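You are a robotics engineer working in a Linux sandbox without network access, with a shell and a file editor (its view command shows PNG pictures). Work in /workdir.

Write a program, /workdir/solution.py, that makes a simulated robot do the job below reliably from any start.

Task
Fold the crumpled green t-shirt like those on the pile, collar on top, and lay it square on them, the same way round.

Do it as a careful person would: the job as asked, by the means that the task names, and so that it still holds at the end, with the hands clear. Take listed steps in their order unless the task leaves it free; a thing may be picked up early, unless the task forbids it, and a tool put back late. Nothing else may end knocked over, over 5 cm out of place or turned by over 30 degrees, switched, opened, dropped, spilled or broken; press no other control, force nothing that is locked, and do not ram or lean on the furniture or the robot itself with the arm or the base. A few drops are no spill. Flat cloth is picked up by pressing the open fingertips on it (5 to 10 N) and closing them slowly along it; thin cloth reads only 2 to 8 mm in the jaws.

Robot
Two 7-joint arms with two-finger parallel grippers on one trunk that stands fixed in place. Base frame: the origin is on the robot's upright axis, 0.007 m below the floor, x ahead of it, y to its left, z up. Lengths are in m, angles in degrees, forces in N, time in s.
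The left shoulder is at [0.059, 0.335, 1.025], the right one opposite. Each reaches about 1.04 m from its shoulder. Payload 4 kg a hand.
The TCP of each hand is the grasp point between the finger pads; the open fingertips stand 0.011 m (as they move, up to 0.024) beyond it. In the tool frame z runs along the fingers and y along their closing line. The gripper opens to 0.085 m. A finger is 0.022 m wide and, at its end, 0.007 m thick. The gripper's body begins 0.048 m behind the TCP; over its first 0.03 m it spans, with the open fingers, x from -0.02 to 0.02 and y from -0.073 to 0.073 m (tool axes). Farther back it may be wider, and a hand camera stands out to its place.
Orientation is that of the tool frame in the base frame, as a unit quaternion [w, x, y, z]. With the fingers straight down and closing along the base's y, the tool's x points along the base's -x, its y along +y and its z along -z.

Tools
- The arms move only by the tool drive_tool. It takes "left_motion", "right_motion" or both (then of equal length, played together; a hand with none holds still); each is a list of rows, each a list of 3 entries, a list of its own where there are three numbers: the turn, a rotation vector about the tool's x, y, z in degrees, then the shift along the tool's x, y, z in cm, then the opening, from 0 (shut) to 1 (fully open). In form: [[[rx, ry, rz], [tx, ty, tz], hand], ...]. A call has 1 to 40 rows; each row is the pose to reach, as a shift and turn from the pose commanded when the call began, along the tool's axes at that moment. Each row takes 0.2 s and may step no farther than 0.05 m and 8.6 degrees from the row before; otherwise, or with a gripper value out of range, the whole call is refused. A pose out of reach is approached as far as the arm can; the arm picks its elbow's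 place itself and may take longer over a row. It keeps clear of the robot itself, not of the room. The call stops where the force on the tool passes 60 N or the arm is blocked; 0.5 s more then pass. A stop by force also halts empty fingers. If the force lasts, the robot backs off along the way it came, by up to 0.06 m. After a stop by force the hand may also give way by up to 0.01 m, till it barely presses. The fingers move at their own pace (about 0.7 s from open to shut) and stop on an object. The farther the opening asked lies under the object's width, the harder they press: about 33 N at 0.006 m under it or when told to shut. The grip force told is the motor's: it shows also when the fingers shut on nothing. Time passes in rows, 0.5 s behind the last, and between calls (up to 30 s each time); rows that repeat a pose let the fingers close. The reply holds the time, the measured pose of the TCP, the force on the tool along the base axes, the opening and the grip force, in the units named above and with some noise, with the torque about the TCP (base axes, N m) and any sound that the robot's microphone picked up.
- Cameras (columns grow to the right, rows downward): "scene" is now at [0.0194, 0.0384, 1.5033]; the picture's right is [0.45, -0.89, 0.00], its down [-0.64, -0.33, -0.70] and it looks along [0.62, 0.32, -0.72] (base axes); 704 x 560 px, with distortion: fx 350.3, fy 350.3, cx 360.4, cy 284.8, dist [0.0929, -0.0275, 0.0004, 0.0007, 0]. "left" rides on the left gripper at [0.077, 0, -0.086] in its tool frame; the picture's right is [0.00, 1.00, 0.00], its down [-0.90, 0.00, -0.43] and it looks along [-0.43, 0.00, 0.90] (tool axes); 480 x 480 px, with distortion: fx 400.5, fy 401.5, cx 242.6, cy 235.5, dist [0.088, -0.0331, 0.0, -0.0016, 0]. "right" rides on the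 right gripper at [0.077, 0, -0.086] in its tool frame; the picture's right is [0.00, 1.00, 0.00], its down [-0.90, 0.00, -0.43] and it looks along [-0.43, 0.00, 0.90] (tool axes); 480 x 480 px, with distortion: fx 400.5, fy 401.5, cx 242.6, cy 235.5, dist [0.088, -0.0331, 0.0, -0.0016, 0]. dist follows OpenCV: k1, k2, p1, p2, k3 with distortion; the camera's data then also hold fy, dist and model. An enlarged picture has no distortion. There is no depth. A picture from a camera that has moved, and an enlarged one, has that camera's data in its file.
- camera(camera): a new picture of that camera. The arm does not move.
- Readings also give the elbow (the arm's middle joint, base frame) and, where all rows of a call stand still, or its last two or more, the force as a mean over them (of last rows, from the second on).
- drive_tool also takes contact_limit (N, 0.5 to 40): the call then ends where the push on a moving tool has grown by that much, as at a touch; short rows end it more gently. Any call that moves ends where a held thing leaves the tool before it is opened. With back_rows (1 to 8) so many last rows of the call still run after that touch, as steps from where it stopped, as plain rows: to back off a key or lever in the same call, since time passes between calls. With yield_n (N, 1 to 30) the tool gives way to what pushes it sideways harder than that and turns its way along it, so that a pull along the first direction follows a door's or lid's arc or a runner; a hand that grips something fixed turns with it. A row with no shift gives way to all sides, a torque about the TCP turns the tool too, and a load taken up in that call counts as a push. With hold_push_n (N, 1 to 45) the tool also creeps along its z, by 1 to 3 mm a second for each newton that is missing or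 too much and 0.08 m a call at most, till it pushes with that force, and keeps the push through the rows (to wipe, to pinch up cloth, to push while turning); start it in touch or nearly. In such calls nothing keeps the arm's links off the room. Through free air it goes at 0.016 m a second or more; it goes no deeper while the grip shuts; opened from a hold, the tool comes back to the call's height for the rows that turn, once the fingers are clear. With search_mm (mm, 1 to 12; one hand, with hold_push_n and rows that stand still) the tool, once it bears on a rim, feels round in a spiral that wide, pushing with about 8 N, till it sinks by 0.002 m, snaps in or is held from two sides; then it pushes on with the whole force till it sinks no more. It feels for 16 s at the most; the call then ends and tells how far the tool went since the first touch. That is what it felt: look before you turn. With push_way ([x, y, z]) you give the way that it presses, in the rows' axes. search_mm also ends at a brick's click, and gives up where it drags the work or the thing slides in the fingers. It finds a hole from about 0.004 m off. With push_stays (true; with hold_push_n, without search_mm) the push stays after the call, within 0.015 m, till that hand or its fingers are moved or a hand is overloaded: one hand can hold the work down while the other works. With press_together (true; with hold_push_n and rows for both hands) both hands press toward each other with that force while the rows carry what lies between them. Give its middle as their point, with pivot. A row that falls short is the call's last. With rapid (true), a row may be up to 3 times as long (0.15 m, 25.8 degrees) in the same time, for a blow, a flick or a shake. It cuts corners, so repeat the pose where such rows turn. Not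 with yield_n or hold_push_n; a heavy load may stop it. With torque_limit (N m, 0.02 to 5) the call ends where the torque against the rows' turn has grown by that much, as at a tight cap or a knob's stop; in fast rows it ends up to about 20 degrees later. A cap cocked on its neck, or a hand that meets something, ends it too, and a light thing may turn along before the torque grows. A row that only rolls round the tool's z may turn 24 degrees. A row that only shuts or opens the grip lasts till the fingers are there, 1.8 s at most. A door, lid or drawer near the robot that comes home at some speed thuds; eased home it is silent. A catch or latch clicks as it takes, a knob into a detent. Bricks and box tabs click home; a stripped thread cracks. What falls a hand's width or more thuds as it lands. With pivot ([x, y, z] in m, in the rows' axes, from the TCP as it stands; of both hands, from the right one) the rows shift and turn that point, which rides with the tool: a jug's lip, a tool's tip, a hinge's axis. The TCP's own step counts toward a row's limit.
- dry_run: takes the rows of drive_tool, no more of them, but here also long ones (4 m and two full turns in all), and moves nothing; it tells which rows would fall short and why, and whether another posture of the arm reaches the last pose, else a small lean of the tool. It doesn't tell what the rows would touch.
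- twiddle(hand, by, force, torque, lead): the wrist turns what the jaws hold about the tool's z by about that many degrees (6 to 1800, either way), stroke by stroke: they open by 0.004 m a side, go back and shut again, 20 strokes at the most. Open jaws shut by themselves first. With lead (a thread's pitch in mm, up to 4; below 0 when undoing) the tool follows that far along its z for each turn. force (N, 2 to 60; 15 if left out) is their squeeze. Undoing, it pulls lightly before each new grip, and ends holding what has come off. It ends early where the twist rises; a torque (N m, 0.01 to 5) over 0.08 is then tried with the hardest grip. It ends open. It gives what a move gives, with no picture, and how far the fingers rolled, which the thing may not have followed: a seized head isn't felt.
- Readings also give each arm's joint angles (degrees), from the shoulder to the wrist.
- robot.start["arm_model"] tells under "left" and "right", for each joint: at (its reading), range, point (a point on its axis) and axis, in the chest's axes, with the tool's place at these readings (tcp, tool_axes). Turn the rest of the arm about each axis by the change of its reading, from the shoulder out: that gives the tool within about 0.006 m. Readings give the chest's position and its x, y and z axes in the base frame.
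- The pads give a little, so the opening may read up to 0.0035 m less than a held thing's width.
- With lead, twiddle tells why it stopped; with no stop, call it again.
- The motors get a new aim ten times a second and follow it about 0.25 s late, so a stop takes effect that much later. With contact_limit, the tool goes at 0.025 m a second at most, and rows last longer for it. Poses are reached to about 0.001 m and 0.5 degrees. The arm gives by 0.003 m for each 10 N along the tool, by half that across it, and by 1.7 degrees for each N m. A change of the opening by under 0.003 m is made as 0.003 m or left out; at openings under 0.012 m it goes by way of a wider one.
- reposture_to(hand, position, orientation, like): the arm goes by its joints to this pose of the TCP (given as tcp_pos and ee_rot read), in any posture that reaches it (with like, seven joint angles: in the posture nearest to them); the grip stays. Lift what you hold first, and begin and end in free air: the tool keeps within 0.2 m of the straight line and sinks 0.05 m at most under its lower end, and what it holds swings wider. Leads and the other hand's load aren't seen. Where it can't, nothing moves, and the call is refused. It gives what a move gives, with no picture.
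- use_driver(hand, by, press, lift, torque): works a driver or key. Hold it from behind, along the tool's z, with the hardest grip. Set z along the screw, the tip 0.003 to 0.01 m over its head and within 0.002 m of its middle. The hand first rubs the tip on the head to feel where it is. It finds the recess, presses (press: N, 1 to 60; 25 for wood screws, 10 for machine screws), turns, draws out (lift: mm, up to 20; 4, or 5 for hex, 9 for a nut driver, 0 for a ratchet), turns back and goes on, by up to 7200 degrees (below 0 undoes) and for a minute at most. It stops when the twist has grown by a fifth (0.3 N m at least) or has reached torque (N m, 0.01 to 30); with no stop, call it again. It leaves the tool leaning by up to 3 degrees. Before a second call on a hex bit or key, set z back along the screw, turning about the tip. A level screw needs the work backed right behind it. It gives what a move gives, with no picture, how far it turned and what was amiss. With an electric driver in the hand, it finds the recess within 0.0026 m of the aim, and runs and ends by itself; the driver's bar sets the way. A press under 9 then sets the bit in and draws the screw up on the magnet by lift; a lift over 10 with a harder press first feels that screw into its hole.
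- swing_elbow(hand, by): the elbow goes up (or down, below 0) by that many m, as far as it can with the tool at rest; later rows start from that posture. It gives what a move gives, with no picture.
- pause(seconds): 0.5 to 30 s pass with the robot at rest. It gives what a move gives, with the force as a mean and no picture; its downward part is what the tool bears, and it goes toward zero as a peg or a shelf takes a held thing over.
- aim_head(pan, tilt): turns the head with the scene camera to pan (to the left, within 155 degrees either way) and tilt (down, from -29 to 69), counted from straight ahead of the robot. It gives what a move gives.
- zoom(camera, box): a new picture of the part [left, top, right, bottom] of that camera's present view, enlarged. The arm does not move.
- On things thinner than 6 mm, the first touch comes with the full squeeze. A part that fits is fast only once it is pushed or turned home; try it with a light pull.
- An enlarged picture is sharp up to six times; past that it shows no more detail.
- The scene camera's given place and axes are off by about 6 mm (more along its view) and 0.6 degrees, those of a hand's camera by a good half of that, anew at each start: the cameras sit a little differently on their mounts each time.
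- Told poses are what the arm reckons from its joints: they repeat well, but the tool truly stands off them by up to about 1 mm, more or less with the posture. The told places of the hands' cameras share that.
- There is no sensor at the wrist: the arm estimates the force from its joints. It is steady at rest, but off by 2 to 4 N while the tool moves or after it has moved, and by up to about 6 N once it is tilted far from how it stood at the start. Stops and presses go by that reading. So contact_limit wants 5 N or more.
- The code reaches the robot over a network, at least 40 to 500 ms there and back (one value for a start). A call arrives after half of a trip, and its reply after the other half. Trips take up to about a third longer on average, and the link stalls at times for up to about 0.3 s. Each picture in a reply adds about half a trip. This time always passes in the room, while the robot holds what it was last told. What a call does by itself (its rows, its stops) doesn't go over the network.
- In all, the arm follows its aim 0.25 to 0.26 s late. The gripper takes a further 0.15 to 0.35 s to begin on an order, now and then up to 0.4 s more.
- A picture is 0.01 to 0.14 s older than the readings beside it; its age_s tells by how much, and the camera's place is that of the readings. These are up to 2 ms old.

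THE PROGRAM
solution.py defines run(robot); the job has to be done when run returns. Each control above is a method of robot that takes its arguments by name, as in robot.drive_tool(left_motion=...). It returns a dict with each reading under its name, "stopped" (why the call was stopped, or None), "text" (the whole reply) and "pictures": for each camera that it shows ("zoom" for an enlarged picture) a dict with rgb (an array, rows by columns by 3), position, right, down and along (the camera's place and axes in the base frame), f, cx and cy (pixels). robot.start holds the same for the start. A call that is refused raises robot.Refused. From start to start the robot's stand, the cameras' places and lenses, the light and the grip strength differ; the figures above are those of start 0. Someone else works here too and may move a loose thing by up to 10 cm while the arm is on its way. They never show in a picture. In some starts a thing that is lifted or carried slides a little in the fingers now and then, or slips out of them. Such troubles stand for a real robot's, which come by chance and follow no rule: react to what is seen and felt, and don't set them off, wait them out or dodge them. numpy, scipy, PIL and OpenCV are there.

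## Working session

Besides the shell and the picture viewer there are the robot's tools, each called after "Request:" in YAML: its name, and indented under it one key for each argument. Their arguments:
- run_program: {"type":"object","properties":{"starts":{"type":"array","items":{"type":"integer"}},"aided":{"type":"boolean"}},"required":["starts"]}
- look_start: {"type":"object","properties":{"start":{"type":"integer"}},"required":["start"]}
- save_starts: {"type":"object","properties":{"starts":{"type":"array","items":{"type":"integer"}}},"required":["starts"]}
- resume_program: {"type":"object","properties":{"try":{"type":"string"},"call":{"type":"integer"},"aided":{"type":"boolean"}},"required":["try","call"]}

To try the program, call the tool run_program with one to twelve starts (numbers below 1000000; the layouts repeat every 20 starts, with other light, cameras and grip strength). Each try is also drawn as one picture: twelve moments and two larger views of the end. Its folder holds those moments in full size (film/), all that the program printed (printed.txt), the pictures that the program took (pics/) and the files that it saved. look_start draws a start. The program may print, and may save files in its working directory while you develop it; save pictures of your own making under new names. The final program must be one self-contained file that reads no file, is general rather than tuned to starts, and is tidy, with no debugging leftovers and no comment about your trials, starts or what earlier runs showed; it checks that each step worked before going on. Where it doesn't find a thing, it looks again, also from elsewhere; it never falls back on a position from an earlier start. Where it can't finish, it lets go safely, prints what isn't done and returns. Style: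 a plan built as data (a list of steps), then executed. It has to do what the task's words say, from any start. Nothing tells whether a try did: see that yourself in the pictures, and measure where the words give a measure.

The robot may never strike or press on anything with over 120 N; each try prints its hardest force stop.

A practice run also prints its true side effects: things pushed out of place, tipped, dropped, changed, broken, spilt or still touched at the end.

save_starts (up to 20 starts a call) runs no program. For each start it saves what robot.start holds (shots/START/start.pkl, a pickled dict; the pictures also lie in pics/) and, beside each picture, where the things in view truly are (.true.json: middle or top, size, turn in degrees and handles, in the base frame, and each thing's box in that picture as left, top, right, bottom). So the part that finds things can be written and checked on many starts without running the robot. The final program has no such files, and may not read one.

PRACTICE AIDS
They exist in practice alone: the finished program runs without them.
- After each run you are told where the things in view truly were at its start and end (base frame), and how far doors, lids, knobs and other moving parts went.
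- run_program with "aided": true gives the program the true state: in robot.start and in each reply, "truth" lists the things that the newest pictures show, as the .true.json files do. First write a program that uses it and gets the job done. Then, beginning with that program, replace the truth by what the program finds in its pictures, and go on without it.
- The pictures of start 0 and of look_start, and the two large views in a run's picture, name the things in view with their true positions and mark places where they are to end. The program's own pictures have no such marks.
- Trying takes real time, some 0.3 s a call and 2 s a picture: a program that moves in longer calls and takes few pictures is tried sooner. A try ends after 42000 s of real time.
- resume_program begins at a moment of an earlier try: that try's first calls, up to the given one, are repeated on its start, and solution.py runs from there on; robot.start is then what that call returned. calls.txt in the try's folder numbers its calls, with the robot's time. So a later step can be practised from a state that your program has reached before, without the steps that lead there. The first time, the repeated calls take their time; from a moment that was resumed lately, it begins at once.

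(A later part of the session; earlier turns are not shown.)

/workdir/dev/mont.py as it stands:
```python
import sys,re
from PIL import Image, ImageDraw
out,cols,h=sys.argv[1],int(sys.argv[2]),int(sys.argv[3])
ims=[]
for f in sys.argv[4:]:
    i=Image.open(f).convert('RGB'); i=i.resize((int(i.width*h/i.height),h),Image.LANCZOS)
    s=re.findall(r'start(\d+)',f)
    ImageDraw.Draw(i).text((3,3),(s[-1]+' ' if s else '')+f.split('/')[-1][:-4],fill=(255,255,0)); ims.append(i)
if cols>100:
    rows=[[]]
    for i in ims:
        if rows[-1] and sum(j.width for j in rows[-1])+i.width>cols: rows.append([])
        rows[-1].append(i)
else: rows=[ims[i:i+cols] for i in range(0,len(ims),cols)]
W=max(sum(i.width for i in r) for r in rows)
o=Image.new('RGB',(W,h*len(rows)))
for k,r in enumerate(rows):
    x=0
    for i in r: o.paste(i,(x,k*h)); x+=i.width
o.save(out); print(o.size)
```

```bash
cd /workdir/dev; sed -n 271,530p p6_job.py
```

```text
        self.check_pile()
        self.push_home()
        if not self.pile_within(0.04):
            raise GiveUp("the pile does not go back to its place")

    # -- spreading

    def spread(self):
        """Lifts and lays the shirt by better and better holds till its body lies flat, face up."""
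        self.sight, used = self.bench.look(self.bench.table.corners()), []
        for turn in range(10):
            CAP(self)  # dbg
            if turn:
                with suppress(Setback):
                    self.check_pile()
            sight = self.sight
            match = SHIRT.find(sight.outline, self.frame)
            self.judge_face(match.frame)
            self.frame = SHIRT.near(sight.outline, match.frame, np.array([-0.35, 0.0]), 0.13)
            LOG("match %.2f up %d cover %.2f" % (match.score, self.face_up, signed_area(sight.outline) / signed_area(PATTERN)))  # dbg
            if turn and self.face_up and body_lies_flat(sight, self.frame):
                return
            known = match.score > 0.45 and signed_area(sight.outline) > 0.45 * signed_area(PATTERN)
            if not (known and len(used) < 4 and self.lay_out(match.frame, used)):
                self.open_up(*(self.known_corner(match.frame) if known else self.any_corner()))
                used = []
        raise Setback("the shirt does not come to lie flat")

    def judge_face(self, frame):
        """The print shows on the front. Where the top is flopped over, what was thought before still holds."""
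        lettering = self.sight.lettering()
        if lettering.area > 9e-4 or (lettering.area > 4e-4 and self.sight.gaps(lettering.frame.centre) > 0.03):
            self.face_up = True
        elif self.sight.covers(frame.world(both_sides(NECK - [0.03, 0.0]))).all():
            self.face_up = False

    def can_pinch(self, hand, xy):
        bench = self.bench
        return (lean_needed(hand, xy, bench.z, most=STEEPEST) < OUT_OF_REACH) & (bench.planner().room(xy) > 0.005)

    def trailing_hands(self):
        """The hands that have a good lane on this table, the right one first."""
        costs = {hand: self.bench.planner().lane(hand).cost for hand in HANDS[::-1]}
        return [hand for hand, cost in costs.items() if cost < min(costs.values()) + 50]

    def any_corner(self):
        """A spot at a point that stands out from the heap, and the hand that takes it."""
        sight, hands = self.sight, self.trailing_hands()
        facing = np.sum(normals(sight.outline, 8) * unit(sight.view.eye[:2] - sight.outline), -1)
        able = np.array([self.can_pinch(hand, sight.outline) for hand in hands])
        best = np.argmax(sight.bulges() + 0.02 * np.minimum(facing, 0) + able.any(0))
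        return sight.inward(sight.outline[best], 0.015), hands[np.argmax(able[:, best])]

    def known_corner(self, frame):
        """The same for the clearest corner of the pattern. Each side has its hand, so that the collar ends far."""
        hands = self.trailing_hands()
        corners = [(hold_spot(self.sight, frame, hold, flip), HANDS[k if self.face_up else 1 - k])
                   for hold in (SLEEVE_TIP, HEM_CORNER) for k, flip in enumerate((1.0, MIRROR))]
        for spot, hand in sorted(corners, key=lambda corner: corner[0].miss):
            if spot.miss < 0.04 and hand in hands and self.can_pinch(hand, spot.xy):
                return spot.xy, hand
        return self.any_corner()

    def open_up(self, spot, hand):
        """Takes the shirt by its farthest point again and again till two far corners are held, and lays it out."""
        bench, sight, arms, before = self.bench, self.sight, self.bench.arms, None
        SHOW("heap", sight, spots=[spot])  # dbg
        for long_enough in np.arange(0.45, 0.395, -0.01):
            away = before and 0.035 * unit(arms.pose[before].tip[:2] - spot)
            if before == hand:
                bench.let_go(before, away=away)
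            bench.pinch({hand: easy_pose(hand, spot, bench.z)}, sight.outline.mean(0))
            if before == OTHER[hand]:
                bench.let_go(before, away=away)
                bench.park(before)
            lane = bench.trail(hand, shakes=3)
            sight = bench.look(np.vstack([end + 0.1 * toward(np.arange(0.0, 360, 45)) for end in lane]))
            lengths = norm(sight.plumb_outline(0.005) - arms.pose[hand].tip[:2])
            handy = self.can_pinch(OTHER[hand], sight.outline)
            foot = np.argmax(lengths + 2 * sight.bulges() + 0.1 * handy - (lengths < lengths.max() - 0.04))
            spot = sight.inward(sight.plumb_outline(0.005)[foot], 0.015)
            SHOW("rope", sight, spots=[spot], text="%.3f" % lengths.max())  # dbg
            if arms.width(hand) < 0.0008 or lengths.max() > 0.53:
                raise Setback("the shirt has slipped out of the fingers")
            if handy[foot] and lengths.max() > long_enough:
                break
            before, hand = hand, OTHER[hand] if handy[foot] and OTHER[hand] in self.trailing_hands() else hand
        else:
            raise Setback("the shirt does not shake out to its full length")
        grip = Grip(0.0, HANDS, {hand: arms.pose[hand], OTHER[hand]: easy_pose(OTHER[hand], spot, bench.z)})
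        planner = bench.planner()
        lays = diagonal_lays(planner, norm(at(spot, bench.z) - arms.pose[hand].tip) + 0.004)
        if not self.carry(sight, planner.carry([grip], 0.15 * UP, lays)):
            raise Setback("the hands cannot lay the shirt out from there")
        self.frame, self.face_up = None, False

    def lay_out(self, frame, used):
        """Lays the shirt out anew by the hold that lies most open; tells whether there was one."""
        sight, planner = self.sight, self.bench.planner()
        choices = [(sum(spot.miss for spot in spots) + extra + 0.025 * used.count(kind), kind, spots)
                   for kind, spots, extra in hold_choices(sight, frame)]
        LOG("holds", [(c[1], round(c[0], 3), np.round([s.miss for s in c[2]], 3), np.round([s.place[1] for s in c[2]], 2)) for c in choices])  # dbg
        for cost, kind, spots in sorted(choices, key=lambda choice: choice[0]):
            if cost > 0.2:
                break
            pair = np.array([spot.xy for spot in spots])
            rise = at(0.5 * (sight.outline.mean(0) - pair.mean(0)), 0.25)
            LOG("hold", kind); SHOW("open", sight, frame, spots=pair, text="%s up %d" % (kind, self.face_up))  # dbg
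            if self.carry(sight, planner.carry(planner.grips(pair, ANY_WAY, 0.03), rise,
                                               spreading_lays(planner, kind, spots, self.face_up))):
                used.append(kind)
                self.face_up = True
                return True
        return False

    def carry(self, sight, plan, *pinch):
        """Runs a carry over the table, if there is one, and looks at the result."""
        if plan:
            self.bench.carry(sight, plan, *pinch)
            self.sight, self.frame = self.bench.look(plan.frame.world(plan.lay.cover)), plan.frame
        return bool(plan)

    # -- folding

    def fold_in_half(self):
        """Lifts the shirt by both sides of its waist and lays it down doubled, with the chest on top."""
        sight, planner, last, spots = self.sight, self.bench.planner(), LastFold(self.bench, self.home), np.zeros((2, 2))
        for k, side in enumerate((1, -1)):
            local = SHIRT.near(sight.outline, self.frame, np.array([-0.3, 0.15 * side]), 0.14)
            rim = edge_from(local.local(sight.outline), [-0.245, 0.0], [0, side])
            spots[k] = local.world([WAIST[0], rim[1] - 0.014 * side])
        for grip in planner.grips(spots, ROUGHLY, WAIST_GAP)[:1]:
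            spots = np.array([onto_cloth(grip.poses[hand], spots.mean(0)) for hand in grip.order])
        SHOW("flat", sight, self.frame, spots=spots)  # dbg
        held = both_sides(np.array([WAIST[0] + WAIST_GAP / 2, min(norm(spots[0] - spots[1]) / 2 + 0.004, 0.143)]))
        lays = [Lay(drape_way(held, np.array([1.0, 0.0]), -held[0, 0] + 0.005, 0.03), DOUBLED * [1.0, 0.88], 0.12, tilt,
                    lambda frames, cost=cost: cost + last.costs(frames), last.fits)
                for tilt, cost in ((25.0, 0), (0.0, 60))]
        grips, rise = planner.grips(spots, ROUGHLY, WAIST_GAP), at(-0.1 * toward(self.frame.angle), 0.24)
        if not self.carry(sight, planner.carry(grips, rise, lays), 0.004, (TWO_LAYERS, TWO_LAYERS)):
            raise Setback("the hands cannot double the shirt where it lies")
        find_creases(self.sight, self.frame)

    def fetch_pile(self):
        bench = self.bench
        self.check_pile()
        station = LastFold(bench, self.home).best_station(find_creases(self.sight, self.frame), self.sight.outline)
        if station is None:
            raise Setback("the hands cannot take the shirt to the pile from where it lies")
        for allowed in (0.025, 0.035, 0.045, 0.06):
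            if norm(bench.pile.centre - station.centre) < allowed:
                return
            self.pile_disturbed = True
            bench.slide_pile(station)
        raise Setback("the pile does not follow the fingers")

    def measure_pile(self):
        """Scans the bare pile, so that the shirt can later be compared with it through the same camera."""
        self.bare = self.bench.scan_pile()
        if norm(self.bare.chest(-PRINT_SAG).centre - self.bench.top_shirt.centre) > 0.025:
            raise Setback("the pile is not where it was")

    def fold_onto_pile(self):
        """Lifts the doubled shirt along one crease, so that this side falls under, and folds it onto the pile."""
        bench = self.bench
        sight = bench.look(self.sight.outline)
        _, plan = LastFold(bench, self.home).carry(find_creases(sight, self.frame), bench.top_shirt)
        if plan is None:
            raise Setback("the hands cannot take the shirt to the pile from where it lies")
        SHOW("crease", sight, spots=[pose.tip for pose in plan.grip.poses.values()])  # dbg
        bench.carry(sight, plan, 0.006, (FOUR_LAYERS, TWO_LAYERS))
        self.on_pile = True

    def thickness(self):
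        """A map of how high the shirt stands on the pile."""
        return self.loaded.heights - np.median(self.bare.heights) - PRINT_SAG

    def smooth(self):
        """Presses down the highest lumps of the folded shirt."""
        self.loaded = self.bench.scan_pile()
        thickness, places, lumps = self.thickness(), self.loaded.inner.points(), []
        FINAL(self, "laid")  # dbg
        while thickness.max() > LUMP and len(lumps) < 3:
            lumps.append(places.reshape(-1, 2)[np.argmax(cv2.GaussianBlur(thickness, (0, 0), 4))])
            thickness[norm(places - lumps[-1]) < 0.025] = LUMP - 0.004
        if lumps:
            self.bench.press_down(lumps)
            self.loaded = self.bench.scan_pile()

    def inspect(self):
        """The shirt must lie flat, nothing may stand out over the pile, and the print must lie square in its middle."""
        bare, chest = self.bare.chest(-PRINT_SAG), self.loaded.chest(np.median(self.thickness()))
        pile = self.bench.top_shirt._replace(centre=bare.centre)
        before, after = (np.array([scan.reach(pile.centre, toward(pile.angle + 90 * k), 0.012) for k in range(4)])
                         for scan in (self.bare, self.loaded))
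        overhang = (after - np.tile(pile.half, 2)) * (after > before + 0.005)
        astray, askew = pile.local(chest.centre), wrap(chest.angle - pile.angle, 180.0)
        FINAL(self, "final"); LOG("inspect", after - np.tile(pile.half, 2), before - np.tile(pile.half, 2), astray, round(askew, 1), "thick %.3f" % self.thickness().max()); print("inspect", np.array(overhang), astray, round(askew), "%.3f" % self.thickness().max())  # dbg
        if overhang.max() > 0.02 or np.abs(astray).max() > 0.02 or abs(askew) > 9:
            raise Setback("the shirt does not lie square on the pile")
        if self.thickness().max() > THICKEST:
            raise Setback("the shirt does not lie flat on the pile")

    def wind_up(self):
        """Leaves the place safe and in order when the job cannot be finished."""
        self.bench.free_hands()
        if self.pile_disturbed:
            self.return_pile()


# again: the step from which the work is taken up after a setback.
Step = namedtuple("Step", "goal action again")
PLAN = [
    Step("find the shirt and the pile", Job.survey, Job.survey),
    Step("have the shirt lie clear of the pile", Job.clear_pile, Job.clear_pile),
    Step("spread the shirt face up", Job.spread, Job.clear_pile),
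    Step("fold its lower half under", Job.fold_in_half, Job.clear_pile),
    Step("slide the pile to where both hands reach", Job.fetch_pile, Job.clear_pile),
    Step("measure the pile from above", Job.measure_pile, Job.fetch_pile),
    Step("fold the sides under and lay it on the pile", Job.fold_onto_pile, Job.clear_pile),
    Step("smooth it down", Job.smooth, Job.clear_pile),
    Step("have it lie neat and square on the pile", Job.inspect, Job.clear_pile),
    Step("push the pile back to its place", Job.return_pile, Job.return_pile),
]
MOST_SETBACKS, LAST_RESTART = 14, 1700.0


def run(robot):
    job, done, setbacks = Job(robot), 0, 0
    try:
        while done < len(PLAN):
            step = PLAN[done]
            try:
                LOG("STEP", step.goal, job.bench.arms.state["clock"])  # dbg
                step.action(job)
                done += 1
            except (Setback, robot.Refused) as trouble:
                setbacks += 1
                LOG("SETBACK", trouble)  # dbg
                if setbacks > MOST_SETBACKS or job.bench.arms.state["clock"] > LAST_RESTART:
                    raise GiveUp(str(trouble)) from trouble
                print(f"Trying again, since {trouble}.")
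                with suppress(Setback, robot.Refused):
                    job.bench.free_hands()
                done = [other.action for other in PLAN].index(step.again)
    except GiveUp as reason:
        with suppress(Setback, GiveUp, robot.Refused):
            job.wind_up()
        print(f"Stopped, since {reason}. Not done: " + "; ".join(step.goal for step in PLAN[done:]) + ".")
    else:
        print("The shirt lies folded on the pile.")
```

```bash
cd /workdir/dev; cat t24.py; cat L.py; cat ed.py; cat t29.py; cat ft.sh; time python t24.py 019_start3007 050 242 226u 2>&1 | cut -c1-200 | head -80
```

```text
from L import *
import L
L.LOG=lambda *a: print('   ',*a)
d='/workdir/runs/'+sys.argv[1]
B=pickle.load(open(glob.glob(d+'/k*_bench.pkl')[0],'rb')); table=Rect(*B['table']); print(table,Rect(*B['pile']),B['z'])
for n in sys.argv[2:]:
    pic,fix,area,z,tr,pl=pickle.load(open(d+'/k%s_look.pkl'%n[:3],'rb')); pile=Rect(*pl); P=Planner(table,B['z'],pile,B['pile_top']); print(pile)
    s=find_cloth(View(pic, fix), Grid(Rect(*area), .0015), z, pile._replace(half=pile.half + .03).corners()); fr=SHIRT.find(s.outline).frame
    kind,spots,_=hold_choices(s,fr)[0]; pair=np.array([p.xy for p in spots])
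    G=P.grips(pair,ANY_WAY,.03); print(n,pair.tolist(),[(round(x.cost),x.order) for x in G])
    lays = spreading_lays(P,kind,spots,n.endswith("u")); legs=P.legs; k=[0]
    def legs2(grip, rise, lay, frame):
        r = legs(grip, rise, lay, frame); k[0] += 1
        if k[0] < 8: print("   try", bool(r), frame.angle, frame.world(both_sides(WAIST)).round(3).tolist(), frame.world(lay.way[-1,:,:2]).round(3).tolist(), lay.tilt, bool(lay.fits(frame)))
        return r
    P.legs = legs2
    c=P.carry(G,at(0.5*(s.outline.mean(0)-pair.mean(0)),.25),lays); print(bool(c))
print([ (float(r),float(lean_needed('left',ARM_AXIS['left']+[r,0],B['z']))) for r in np.arange(.7,1.1,.03).round(2)])
import pickle,glob,sys,re,os
_src=''.join(open('/workdir/dev/'+f).read() for f in sorted(os.listdir('/workdir/dev')) if re.match(r'p\d.*\.py$',f))
exec(compile(_src,'parts','exec'))
np.set_printoptions(precision=3,suppress=True,linewidth=200)
def save(f,im): cv2.imwrite(f,np.ascontiguousarray(im[...,::-1]) if im.ndim==3 else im)
def tile(ims,cols):
    h=max(i.shape[0] for i in ims); w=max(i.shape[1] for i in ims)
    o=np.zeros((h*((len(ims)+cols-1)//cols),w*cols,3),np.uint8)
    for k,i in enumerate(ims): o[k//cols*h:k//cols*h+i.shape[0],k%cols*w:k%cols*w+i.shape[1]]=i
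    return o
def LOG(*a):
    if os.environ.get('V'): print('   ',*a)
def SHOW(*a,**k): pass
DUMP=LASTFOLD=OWN=SHOW
TRUTH={}
def sub(f,a,b):
    s=open(f).read(); assert s.count(a)==1,(f,s.count(a),a); open(f,'w').write(s.replace(a,b))
def between(f,a,b,new):
    s=open(f).read(); i=s.index(a); j=s.index(b,i); open(f,'w').write(s[:i]+new+s[j:])
from L import *
import L, json
def stand(n):
    T = json.load(open(f'/workdir/shots/{n}/pics/000_scene.true.json'))['things']; b = Bench.__new__(Bench)
    b.z = T[0]['neck'][2] - .003; b.pile_top = b.z + .041
    heap = np.array(T[0]['centre'][:2]); k = np.array(T[0]['corners']); a = float(bearing(k[0] - k[2])) - 65.8
    F = Rect(heap, a, None); b.table = Rect(F.world([0.0975, 0.024]), a, np.array([.3125, .631])); b.pile = Rect(F.world([-.018, -.373]), a + 1.5, np.array([.111, .092]))
    return b
if __name__ == "__main__":
  for n in sys.argv[1:]:
    b = stand(n); last = LastFold(b, b.pile); print("stand", n)
    for side, order in product((1, -1), (HANDS, HANDS[::-1])):
        row = []
        for pile in last.stations:
            headings = [way_round(pile.angle, azimuth(hand, pile.centre)) for hand in order]
            legs = b.planner(pile).lay_legs(order, headings, last.lay(CREASE[:, 0] - CHEST[0], side), pile)
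            if not legs: row.append("    -    "); continue
            c = [[clearance({h: within_reach(h, between(h, s[h], e[h], t, False)) for h in HANDS}) for t in np.linspace(0, 1, 17)] for s, e in zip(legs, legs[1:])]
            c = np.array(c); row.append("%3d/%3d@%d" % (1000 * c[:, 4:13:4].min(), 1000 * c.min(), c.min(1).argmin()))
        print(" ", side, order[0][0], " ".join(row))
export OMP_NUM_THREADS=1
FS=${FS:-"1 3"}
for F in $FS; do FLIP=$F python fake.py "$@" > /tmp/ft$F.txt & done; wait
for F in $FS; do grep -v "^The shirt lies\|clock" /tmp/ft$F.txt | cut -c1-60 | tr '\n' ' '; echo; for n in "$@"; do echo -n "$n: "; cat /tmp/fake${F}_start$n/log.txt | awk '$1=="hold"{printf "<%s ",$2}$1=="SETBACK"{printf "SB "}$1=="at"{printf "@%s | ",$2}$1=="plan"&&$2=="time"{printf "t%.0f ",$3;next}$1=="plan"{printf "#%s c%s sk%d g%s T%d ",$2,$4,$6,$NF,$(NF-2)}$1=="last"{l=sprintf("LF c%s g%s sw%s T%s s%s",$4,$6,$8,$10,$12)}$1=="STEP"&&$2=="have"&&$3=="it"{printf "%s %s ",l,p}$1=="pile"{p=$NF}$1=="push"{printf "push %.0f %s short %.3f ",$2,$3,$NF}' | cut -c1-300; echo; done | grep .; done
Rect(centre=array([ 0.957, -0.001]), angle=np.float64(-5.0), half=array([0.304, 0.628])) Rect(centre=array([ 0.819, -0.396]), angle=np.float64(-4.377442793835044), half=array([0.113, 0.09 ])) 0.744985
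Rect(centre=array([ 0.819, -0.397]), angle=np.float64(-4.433702697917823), half=array([0.113, 0.09 ]))
050 [[0.9326332566867217, -0.2298961925150205], [0.7030657996538506, 0.06426617806063879]] [(30, ('right', 'left'))]
   try True 0.0 [[0.902, 0.137], [0.902, -0.143]] [[1.011, -0.191], [1.011, 0.186]] 40.0 True
    plan 0 cost 356 skew 0 ('right', 'left') tilt 40.0 grip 30
True
Rect(centre=array([ 0.819, -0.401]), angle=np.float64(-0.4992372530451945), half=array([0.113, 0.09 ]))
242 [[1.0176444624241223, 0.2078832477656146], [0.9974473660833763, -0.24949420419658408]] [(109, ('left', 'right'))]
   try True 172.0 [[0.78, -0.128], [0.819, 0.15]] [[0.744, 0.251], [0.68, -0.204]] 40.0 False
    rejected cost 510 -8 room 0.019 True
   try True 172.0 [[0.78, -0.128], [0.819, 0.15]] [[0.744, 0.251], [0.68, -0.204]] 0.0 False
    rejected cost 530 -8 room 0.019 True
   try True 164.0 [[0.781, -0.163], [0.858, 0.106]] [[0.798, 0.217], [0.671, -0.224]] 40.0 False
   try True 180.0 [[0.796, -0.166], [0.796, 0.114]] [[0.708, 0.203], [0.708, -0.256]] 40.0 False
   try True 180.0 [[0.825, -0.119], [0.825, 0.161]] [[0.737, 0.251], [0.737, -0.208]] 40.0 False
   try True 180.0 [[0.803, -0.092], [0.803, 0.188]] [[0.714, 0.278], [0.714, -0.181]] 40.0 False
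   try True 164.0 [[0.781, -0.163], [0.858, 0.106]] [[0.798, 0.217], [0.671, -0.224]] 0.0 False
False
Rect(centre=array([ 0.819, -0.401]), angle=np.float64(-0.4907767253552038), half=array([0.113, 0.09 ]))
226u [[0.9425228531479488, -0.24117287149394018], [0.6826640393184428, 0.04866041479318935]] [(38, ('right', 'left'))]
   try True -188.0 [[0.795, -0.18], [0.834, 0.097]] [[0.681, -0.213], [0.734, 0.16]] 0.0 False
    rejected cost 460 -8 room 0.019 True
   try True -188.0 [[0.802, -0.105], [0.841, 0.172]] [[0.688, -0.138], [0.74, 0.235]] 0.0 False
    rejected cost 470 -8 room 0.019 True
   try True -172.0 [[0.859, -0.152], [0.82, 0.125]] [[0.759, -0.215], [0.706, 0.158]] 0.0 False
   try True -180.0 [[0.841, -0.169], [0.841, 0.111]] [[0.732, -0.217], [0.732, 0.16]] 0.0 False
   try True -180.0 [[0.823, -0.092], [0.823, 0.188]] [[0.714, -0.14], [0.714, 0.237]] 0.0 False
   try False -188.0 [[0.795, -0.18], [0.834, 0.097]] [[0.681, -0.213], [0.734, 0.16]] 0.0 False
   try False -188.0 [[0.802, -0.105], [0.841, 0.172]] [[0.688, -0.138], [0.74, 0.235]] 0.0 False
False
[(0.7, 0.0), (0.73, 6.0), (0.76, 12.0), (0.79, 15.0), (0.82, 18.0), (0.85, 24.0), (0.88, 30.0), (0.91, 36.0), (0.94, 45.0), (0.97, 54.0), (1.0, 69.0), (1.03, 500.0), (1.06, 500.0), (1.09, 500.0)]
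real	0m3.393s
user	0m3.413s
sys	0m0.143s
```

```bash
cd /workdir/dev; cat seq.py; python seq.py 019 | cut -c1-600
```

```text
import re,sys,glob
for R in sys.argv[1:]:
  for f in sorted(glob.glob(f'/workdir/runs/{R}_start*/log.txt'),key=lambda f:int(f.split('start')[1].split('/')[0])):
    L=open(f).read().split('\n'); o=[]; hold=None; step=''
    for i,l in enumerate(L):
        w=l.split()
        if not w: continue
        if w[0]=='STEP':
            step=' '.join(w[1:3]); t=int(float(w[-1]))
            n={'fold its':'HALF','slide the':'','fold the':'LAST','push the':'OK'}.get(step)
            if n: o.append('%s@%d'%(n,t))
        elif w[0]=='SETBACK': o.append('!!['+' '.join(w[1:])[4:40]+']')
        elif w[0]=='REPINCH': o.append('re')
        elif w[0]=='match': o.append('(%s%s%s)'%(w[1].lstrip('0'),'^' if w[3]=='1' else 'v',w[5].lstrip('0'))); hold=None
        elif w[0]=='hold': hold=w[1]
        elif w[0][0]=='#' and 'drive_tool' in l and 'rapid' in l and int(w[4])>=30 and step=='spread the' and i+2<len(L) and not L[i+2].startswith('      r ') and ' w 0.00' in L[i+1]: o.append(L[i+1].split()[0]); hold=None
        elif w[0]=='plan' and step=='spread the': o.append(hold or 'D')
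        elif w[0]=='Traceback': o.append('CRASH')
    print(f.split('start')[1].split('/')[0]+':',' '.join(o))
3000: (.36v.27) r l r D (.39v.53) r D (.82v.76) side (1.61v1.04) top (1.02^.91) HALF@260 LAST@328 re OK@418
3007: (.35v.27) l l l D (.98v.72) top (1.12^.91) HALF@160 LAST@225 !![shirt does not lie square on the pil] (.38v.37) l D (.33v.36) l D (.45v.58) l D !![ve was stopped: stopped in row 16 (l] (.74v.75) l l l D (.95^.78) l D (.85v.74) l D re (.64v.62) l D (.84^.71) l D (.78v.74) l l D (.58^.64) l l l D (.93v.84) l l l D (1.06^.80) l D
3008: (.36v.26) r l D (1.12^.75) side re (1.31^.90) HALF@169 !![fold across the waist is not straigh] (.47^.55) top (.33^.43) r l D (1.07^.79) top (1.24^1.00) HALF@348 re LAST@430 OK@484
3010: (.40v.26) r l D (1.03^.73) side (1.65^.99) HALF@138 LAST@203 !![ed redo] (.33v.32) r D (.97v.67) top (1.11^.82) HALF@375 re !![chest does not lie smooth on top] (.64^.53) top (.85^.96) HALF@447 LAST@507 OK@554
3011: (.41v.26) r l D (.93^.73) top (1.60^.97) HALF@151 LAST@223 !![ed redo] (.40^.37) r l D (1.02^.72) top (1.27^1.01) HALF@431 LAST@500 OK@557
3012: (.36v.24) re re re !![fingers get too little cloth] (.56v.23) re re l l D (.67^.54) l l D (.31v.30) l l D (.70^.60) l l l D (.76^.59) l l D (1.05v.75) top (1.07^.84) HALF@494 LAST@563 OK@616 !![pile cannot be made out] OK@623 !![pile cannot be made out] OK@628 !![pile cannot be made out] OK@635 !![pile cannot be made out] OK@642 !![pile cannot be made out] OK@649 !![pile cannot be made out] OK@656 !![pile cannot be made out] OK@663 !![pile cannot be made out] OK@670 !![pile cannot be made out] OK@676 !![pile cannot be made out] OK@683 !![pile cannot be made out] OK@690 !![pile cannot be 
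3013: (.39v.26) r l D (.93v.71) top (1.09^.84) HALF@139 !![chest does not lie smooth on top] (.93v.55) top (1.04^.75) HALF@204 !![chest does not lie smooth on top] (.56v.53) top (1.15^.88) HALF@259 LAST@323 !![chest does not lie smooth on top] (.56v.53) top (.66^.52) top (.76^.54) top (.70^.54) top (1.28^.88) HALF@463 !![chest does not lie smooth on top] (.63v.54) top (1.09^.85) HALF@525 LAST@584 re OK@634
3014: (.36v.26) r l r D (.44v.51) r l D (.56v.57) side (1.08v.88) side (1.15^.85) HALF@276 !![fold across the waist is not straigh] (.48^.51) top (.39^.42) r D (.37^.59) r l D (.70^.53) top (1.31^1.00) side (1.61^1.02) HALF@522 LAST@593 OK@644
3015: (.42v.27) l l l l D (.80v.78) l D (.90^.70) side (1.50^.99) HALF@265 re !![fold across the waist is not straigh] (.62^.49) top (1.50^.94) HALF@347 LAST@420 OK@473
3016: (.41v.27) r l D (1.17^.79) side (1.69^.98) HALF@144 !![fold across the waist is not straigh] (.53^.55) top re (1.18^1.05) HALF@215 LAST@275 OK@322
3017: (.43v.27) l l l D (1.06v.71) top (1.12^.83) HALF@151 LAST@212 re OK@263
3019: (.36v.26) r l r l D (.27v.50) r l D (.45^.56) r l D (1.04v.75) side (1.01^.88) HALF@351 !![fold across the waist is not straigh] (.57^.46) top (.49^.53) top (1.31^.99) HALF@454 re LAST@528 re !![shirt does not lie square on the pil] (.40^.37) r D (.88v.59) top (.84^.69) hem (1.28^.98) HALF@801 LAST@866 re OK@952
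```

```bash
cd /workdir/runs/019_start3007; ls d*_open.jpg d*_heap.jpg d*_rope.jpg | sort | tr '\n' ' '; python /workdir/dev/mont.py /tmp/m.jpg 8 230 $(ls d*_heap.jpg d*_rope.jpg | sort | awk -F_ '{n=substr($1,2)+0; if(n>=190) print}' | head -32)
```

```text
d021_heap.jpg d027_rope.jpg d034_rope.jpg d041_rope.jpg d051_open.jpg d146_heap.jpg d152_rope.jpg d162_heap.jpg d168_rope.jpg d178_heap.jpg d184_rope.jpg d196_heap.jpg d196_open.jpg d202_rope.jpg d210_rope.jpg d217_rope.jpg d227_heap.jpg d227_open.jpg d233_rope.jpg d243_heap.jpg d243_open.jpg d249_rope.jpg d262_heap.jpg d262_open.jpg d268_rope.jpg d278_heap.jpg d278_open.jpg d284_rope.jpg d294_heap.jpg d294_open.jpg d300_rope.jpg d307_rope.jpg d318_heap.jpg d318_open.jpg d324_rope.jpg d331_rope.jpg d338_rope.jpg d348_heap.jpg d348_open.jpg d354_rope.jpg d361_rope.jpg d368_rope.jpg d378_heap.jpg d378_open.jpg d384_rope.jpg (1968, 920)
```

View /tmp/m.jpg

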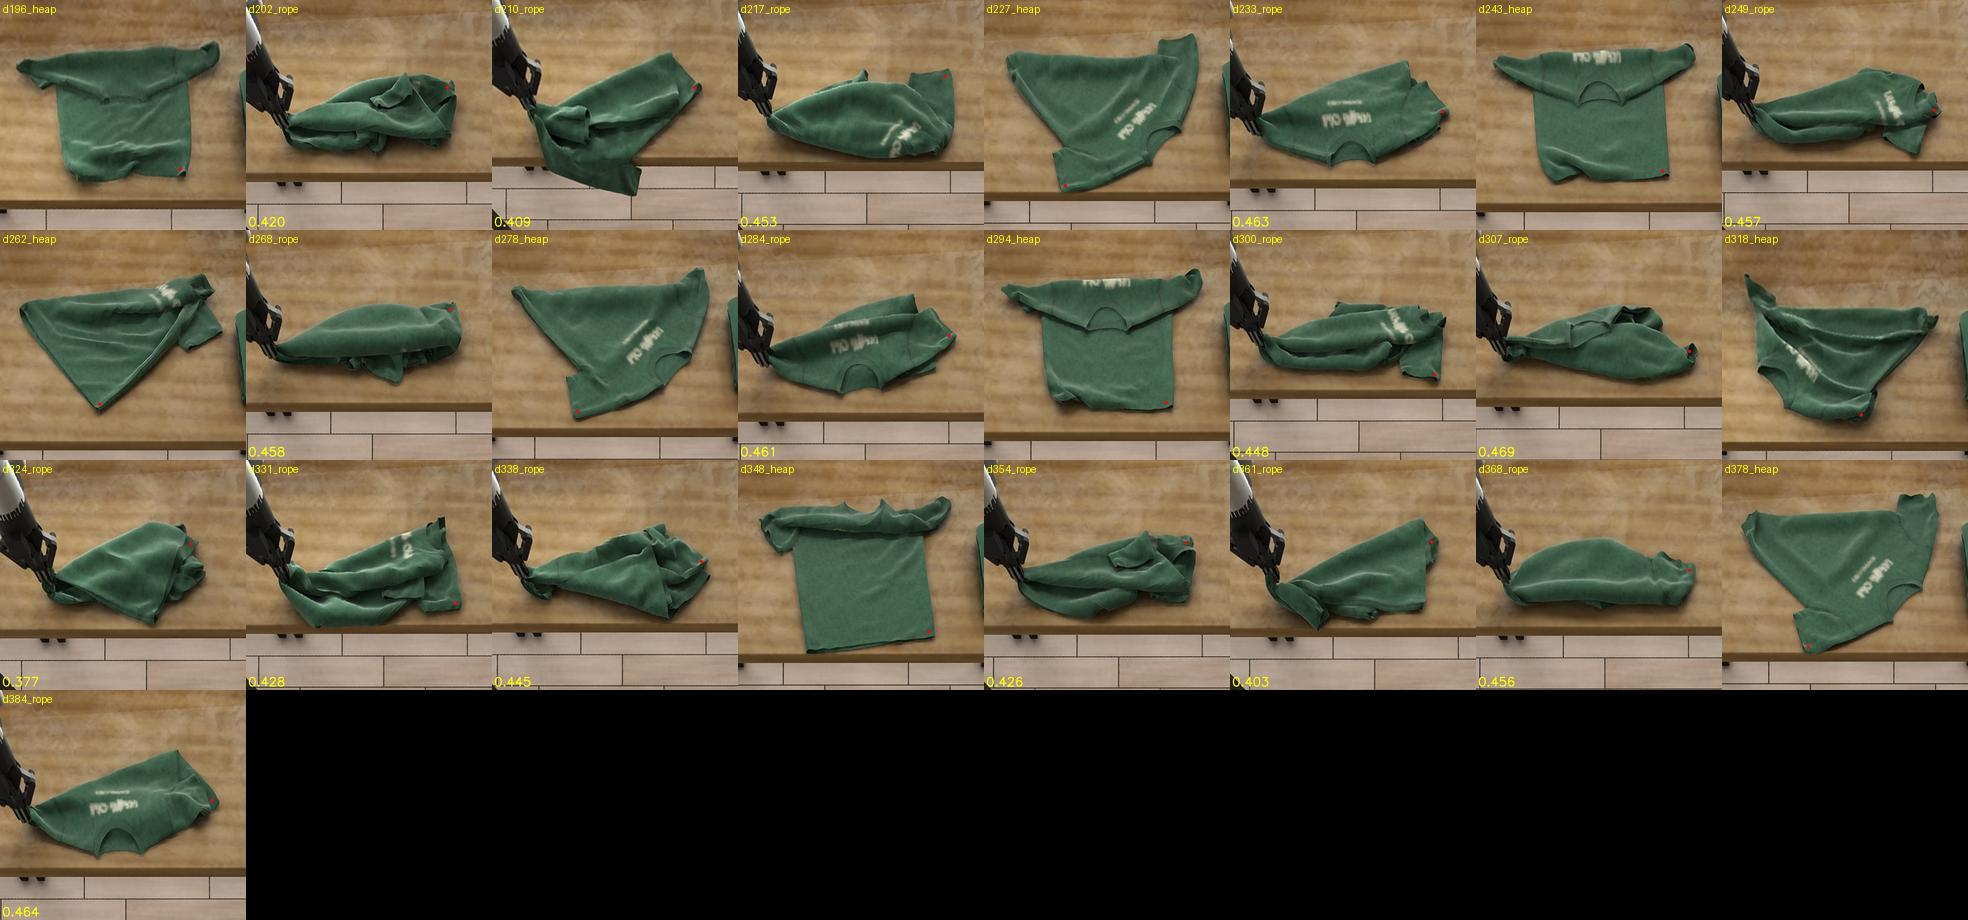

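```bash
cd /workdir/runs/019_start3007; grep -n -B8 -A6 "stopped in row 16" log.txt | cut -c1-220 | head -40; cd ..; for f in 019_start*/log.txt; do awk -v f=$f '$1=="STEP"{s=$2" "$3} s=="fold the" && /drive_tool/ {n++; if (prev ~ /zoom/ && $5>=20) {getline a; getline b; print f, $5; print a; print b}} {prev=$0}' $f | cut -c1-150; done | head -60
```

```text
588-      r [ 0.823 -0.14   0.749] hd 14 ln 13 w 0.0027 F [0.1, 1.7, 6.1] g 44.8 j [13, 75, -2, 26, 1, 66, 0]
589-      err mm {'l': array([-3., -0., -6.]), 'r': array([0., 2., 2.])}
590-#188 t=486 drive_tool rows 15 real 46 sim 3.9  
591-      l [0.661 0.2   1.043] hd -7 ln 0 w 0.0033 F [-0.3, -1.6, 0.0] g 45.0 j [10, 47, -6, 31, 5, 102, -7]
592-      r [ 0.664 -0.255  1.044] hd 9 ln 0 w 0.0027 F [-1.1, 0.7, -0.1] g 44.8 j [6, 45, -2, 34, 1, 100, 2]
593-      err mm {'l': array([-2., -0., -7.]), 'r': array([ 0., -4., -6.])}
594-#189 t=486 zoom rows 0 real 2 sim 0.0  
595-      truth [[0.727, 0.092, 0.747], [0.663, -0.147, 0.747], [0.657, -0.257, 1.049], [0.652, 0.2, 1.044]] [0.637, -0.029, 0.962] 0.27 1.063 
596:#190 t=491 drive_tool rows 16 real 62 sim 4.3  stopped in row 16 (left hand): the force on the tool passed its limit 
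597-      l [0.971 0.2   0.752] hd -7 ln 38 w 0.0033 F [0.9, 1.0, 1.8] g 45.3 j [7, 79, -5, 27, 6, 35, -3]
598-      r [ 0.976 -0.255  0.755] hd 9 ln 37 w 0.0027 F [1.1, 0.4, 0.5] g 44.8 j [4, 80, -1, 24, 1, 39, 5]
599-      > stops so far: 1, the hardest at 60 N
600:SETBACK a move was stopped: stopped in row 16 (left hand): the force on the tool passed its limit at 60 N (the readings are from after the stop); the commanded pose is now the measured one
601-#191 t=493 drive_tool rows 7 real 25 sim 2.2  
602-      l [0.972 0.201 0.783] hd -7 ln 38 w 0.0252 F [1.7, 2.4, 1.5] g 0.0 j [7, 77, -5, 27, 6, 38, -3]
603-      r [ 0.975 -0.254  0.786] hd 9 ln 38 w 0.0249 F [1.7, 0.6, -2.1] g 0.1 j [4, 77, -1, 26, 1, 39, 5]
604-      > stops so far: 1, the hardest at 60 N
605-#192 t=497 drive_tool rows 12 real 5 sim 4.0 {'rapid': True} 
606-      l [0.248 0.682 1.03 ] hd 62 ln 0 w 0.0501 F [0.4, 0.2, 0.5] g 0.1 j [-52, 13, 14, 91, -3, 77, 3]
```

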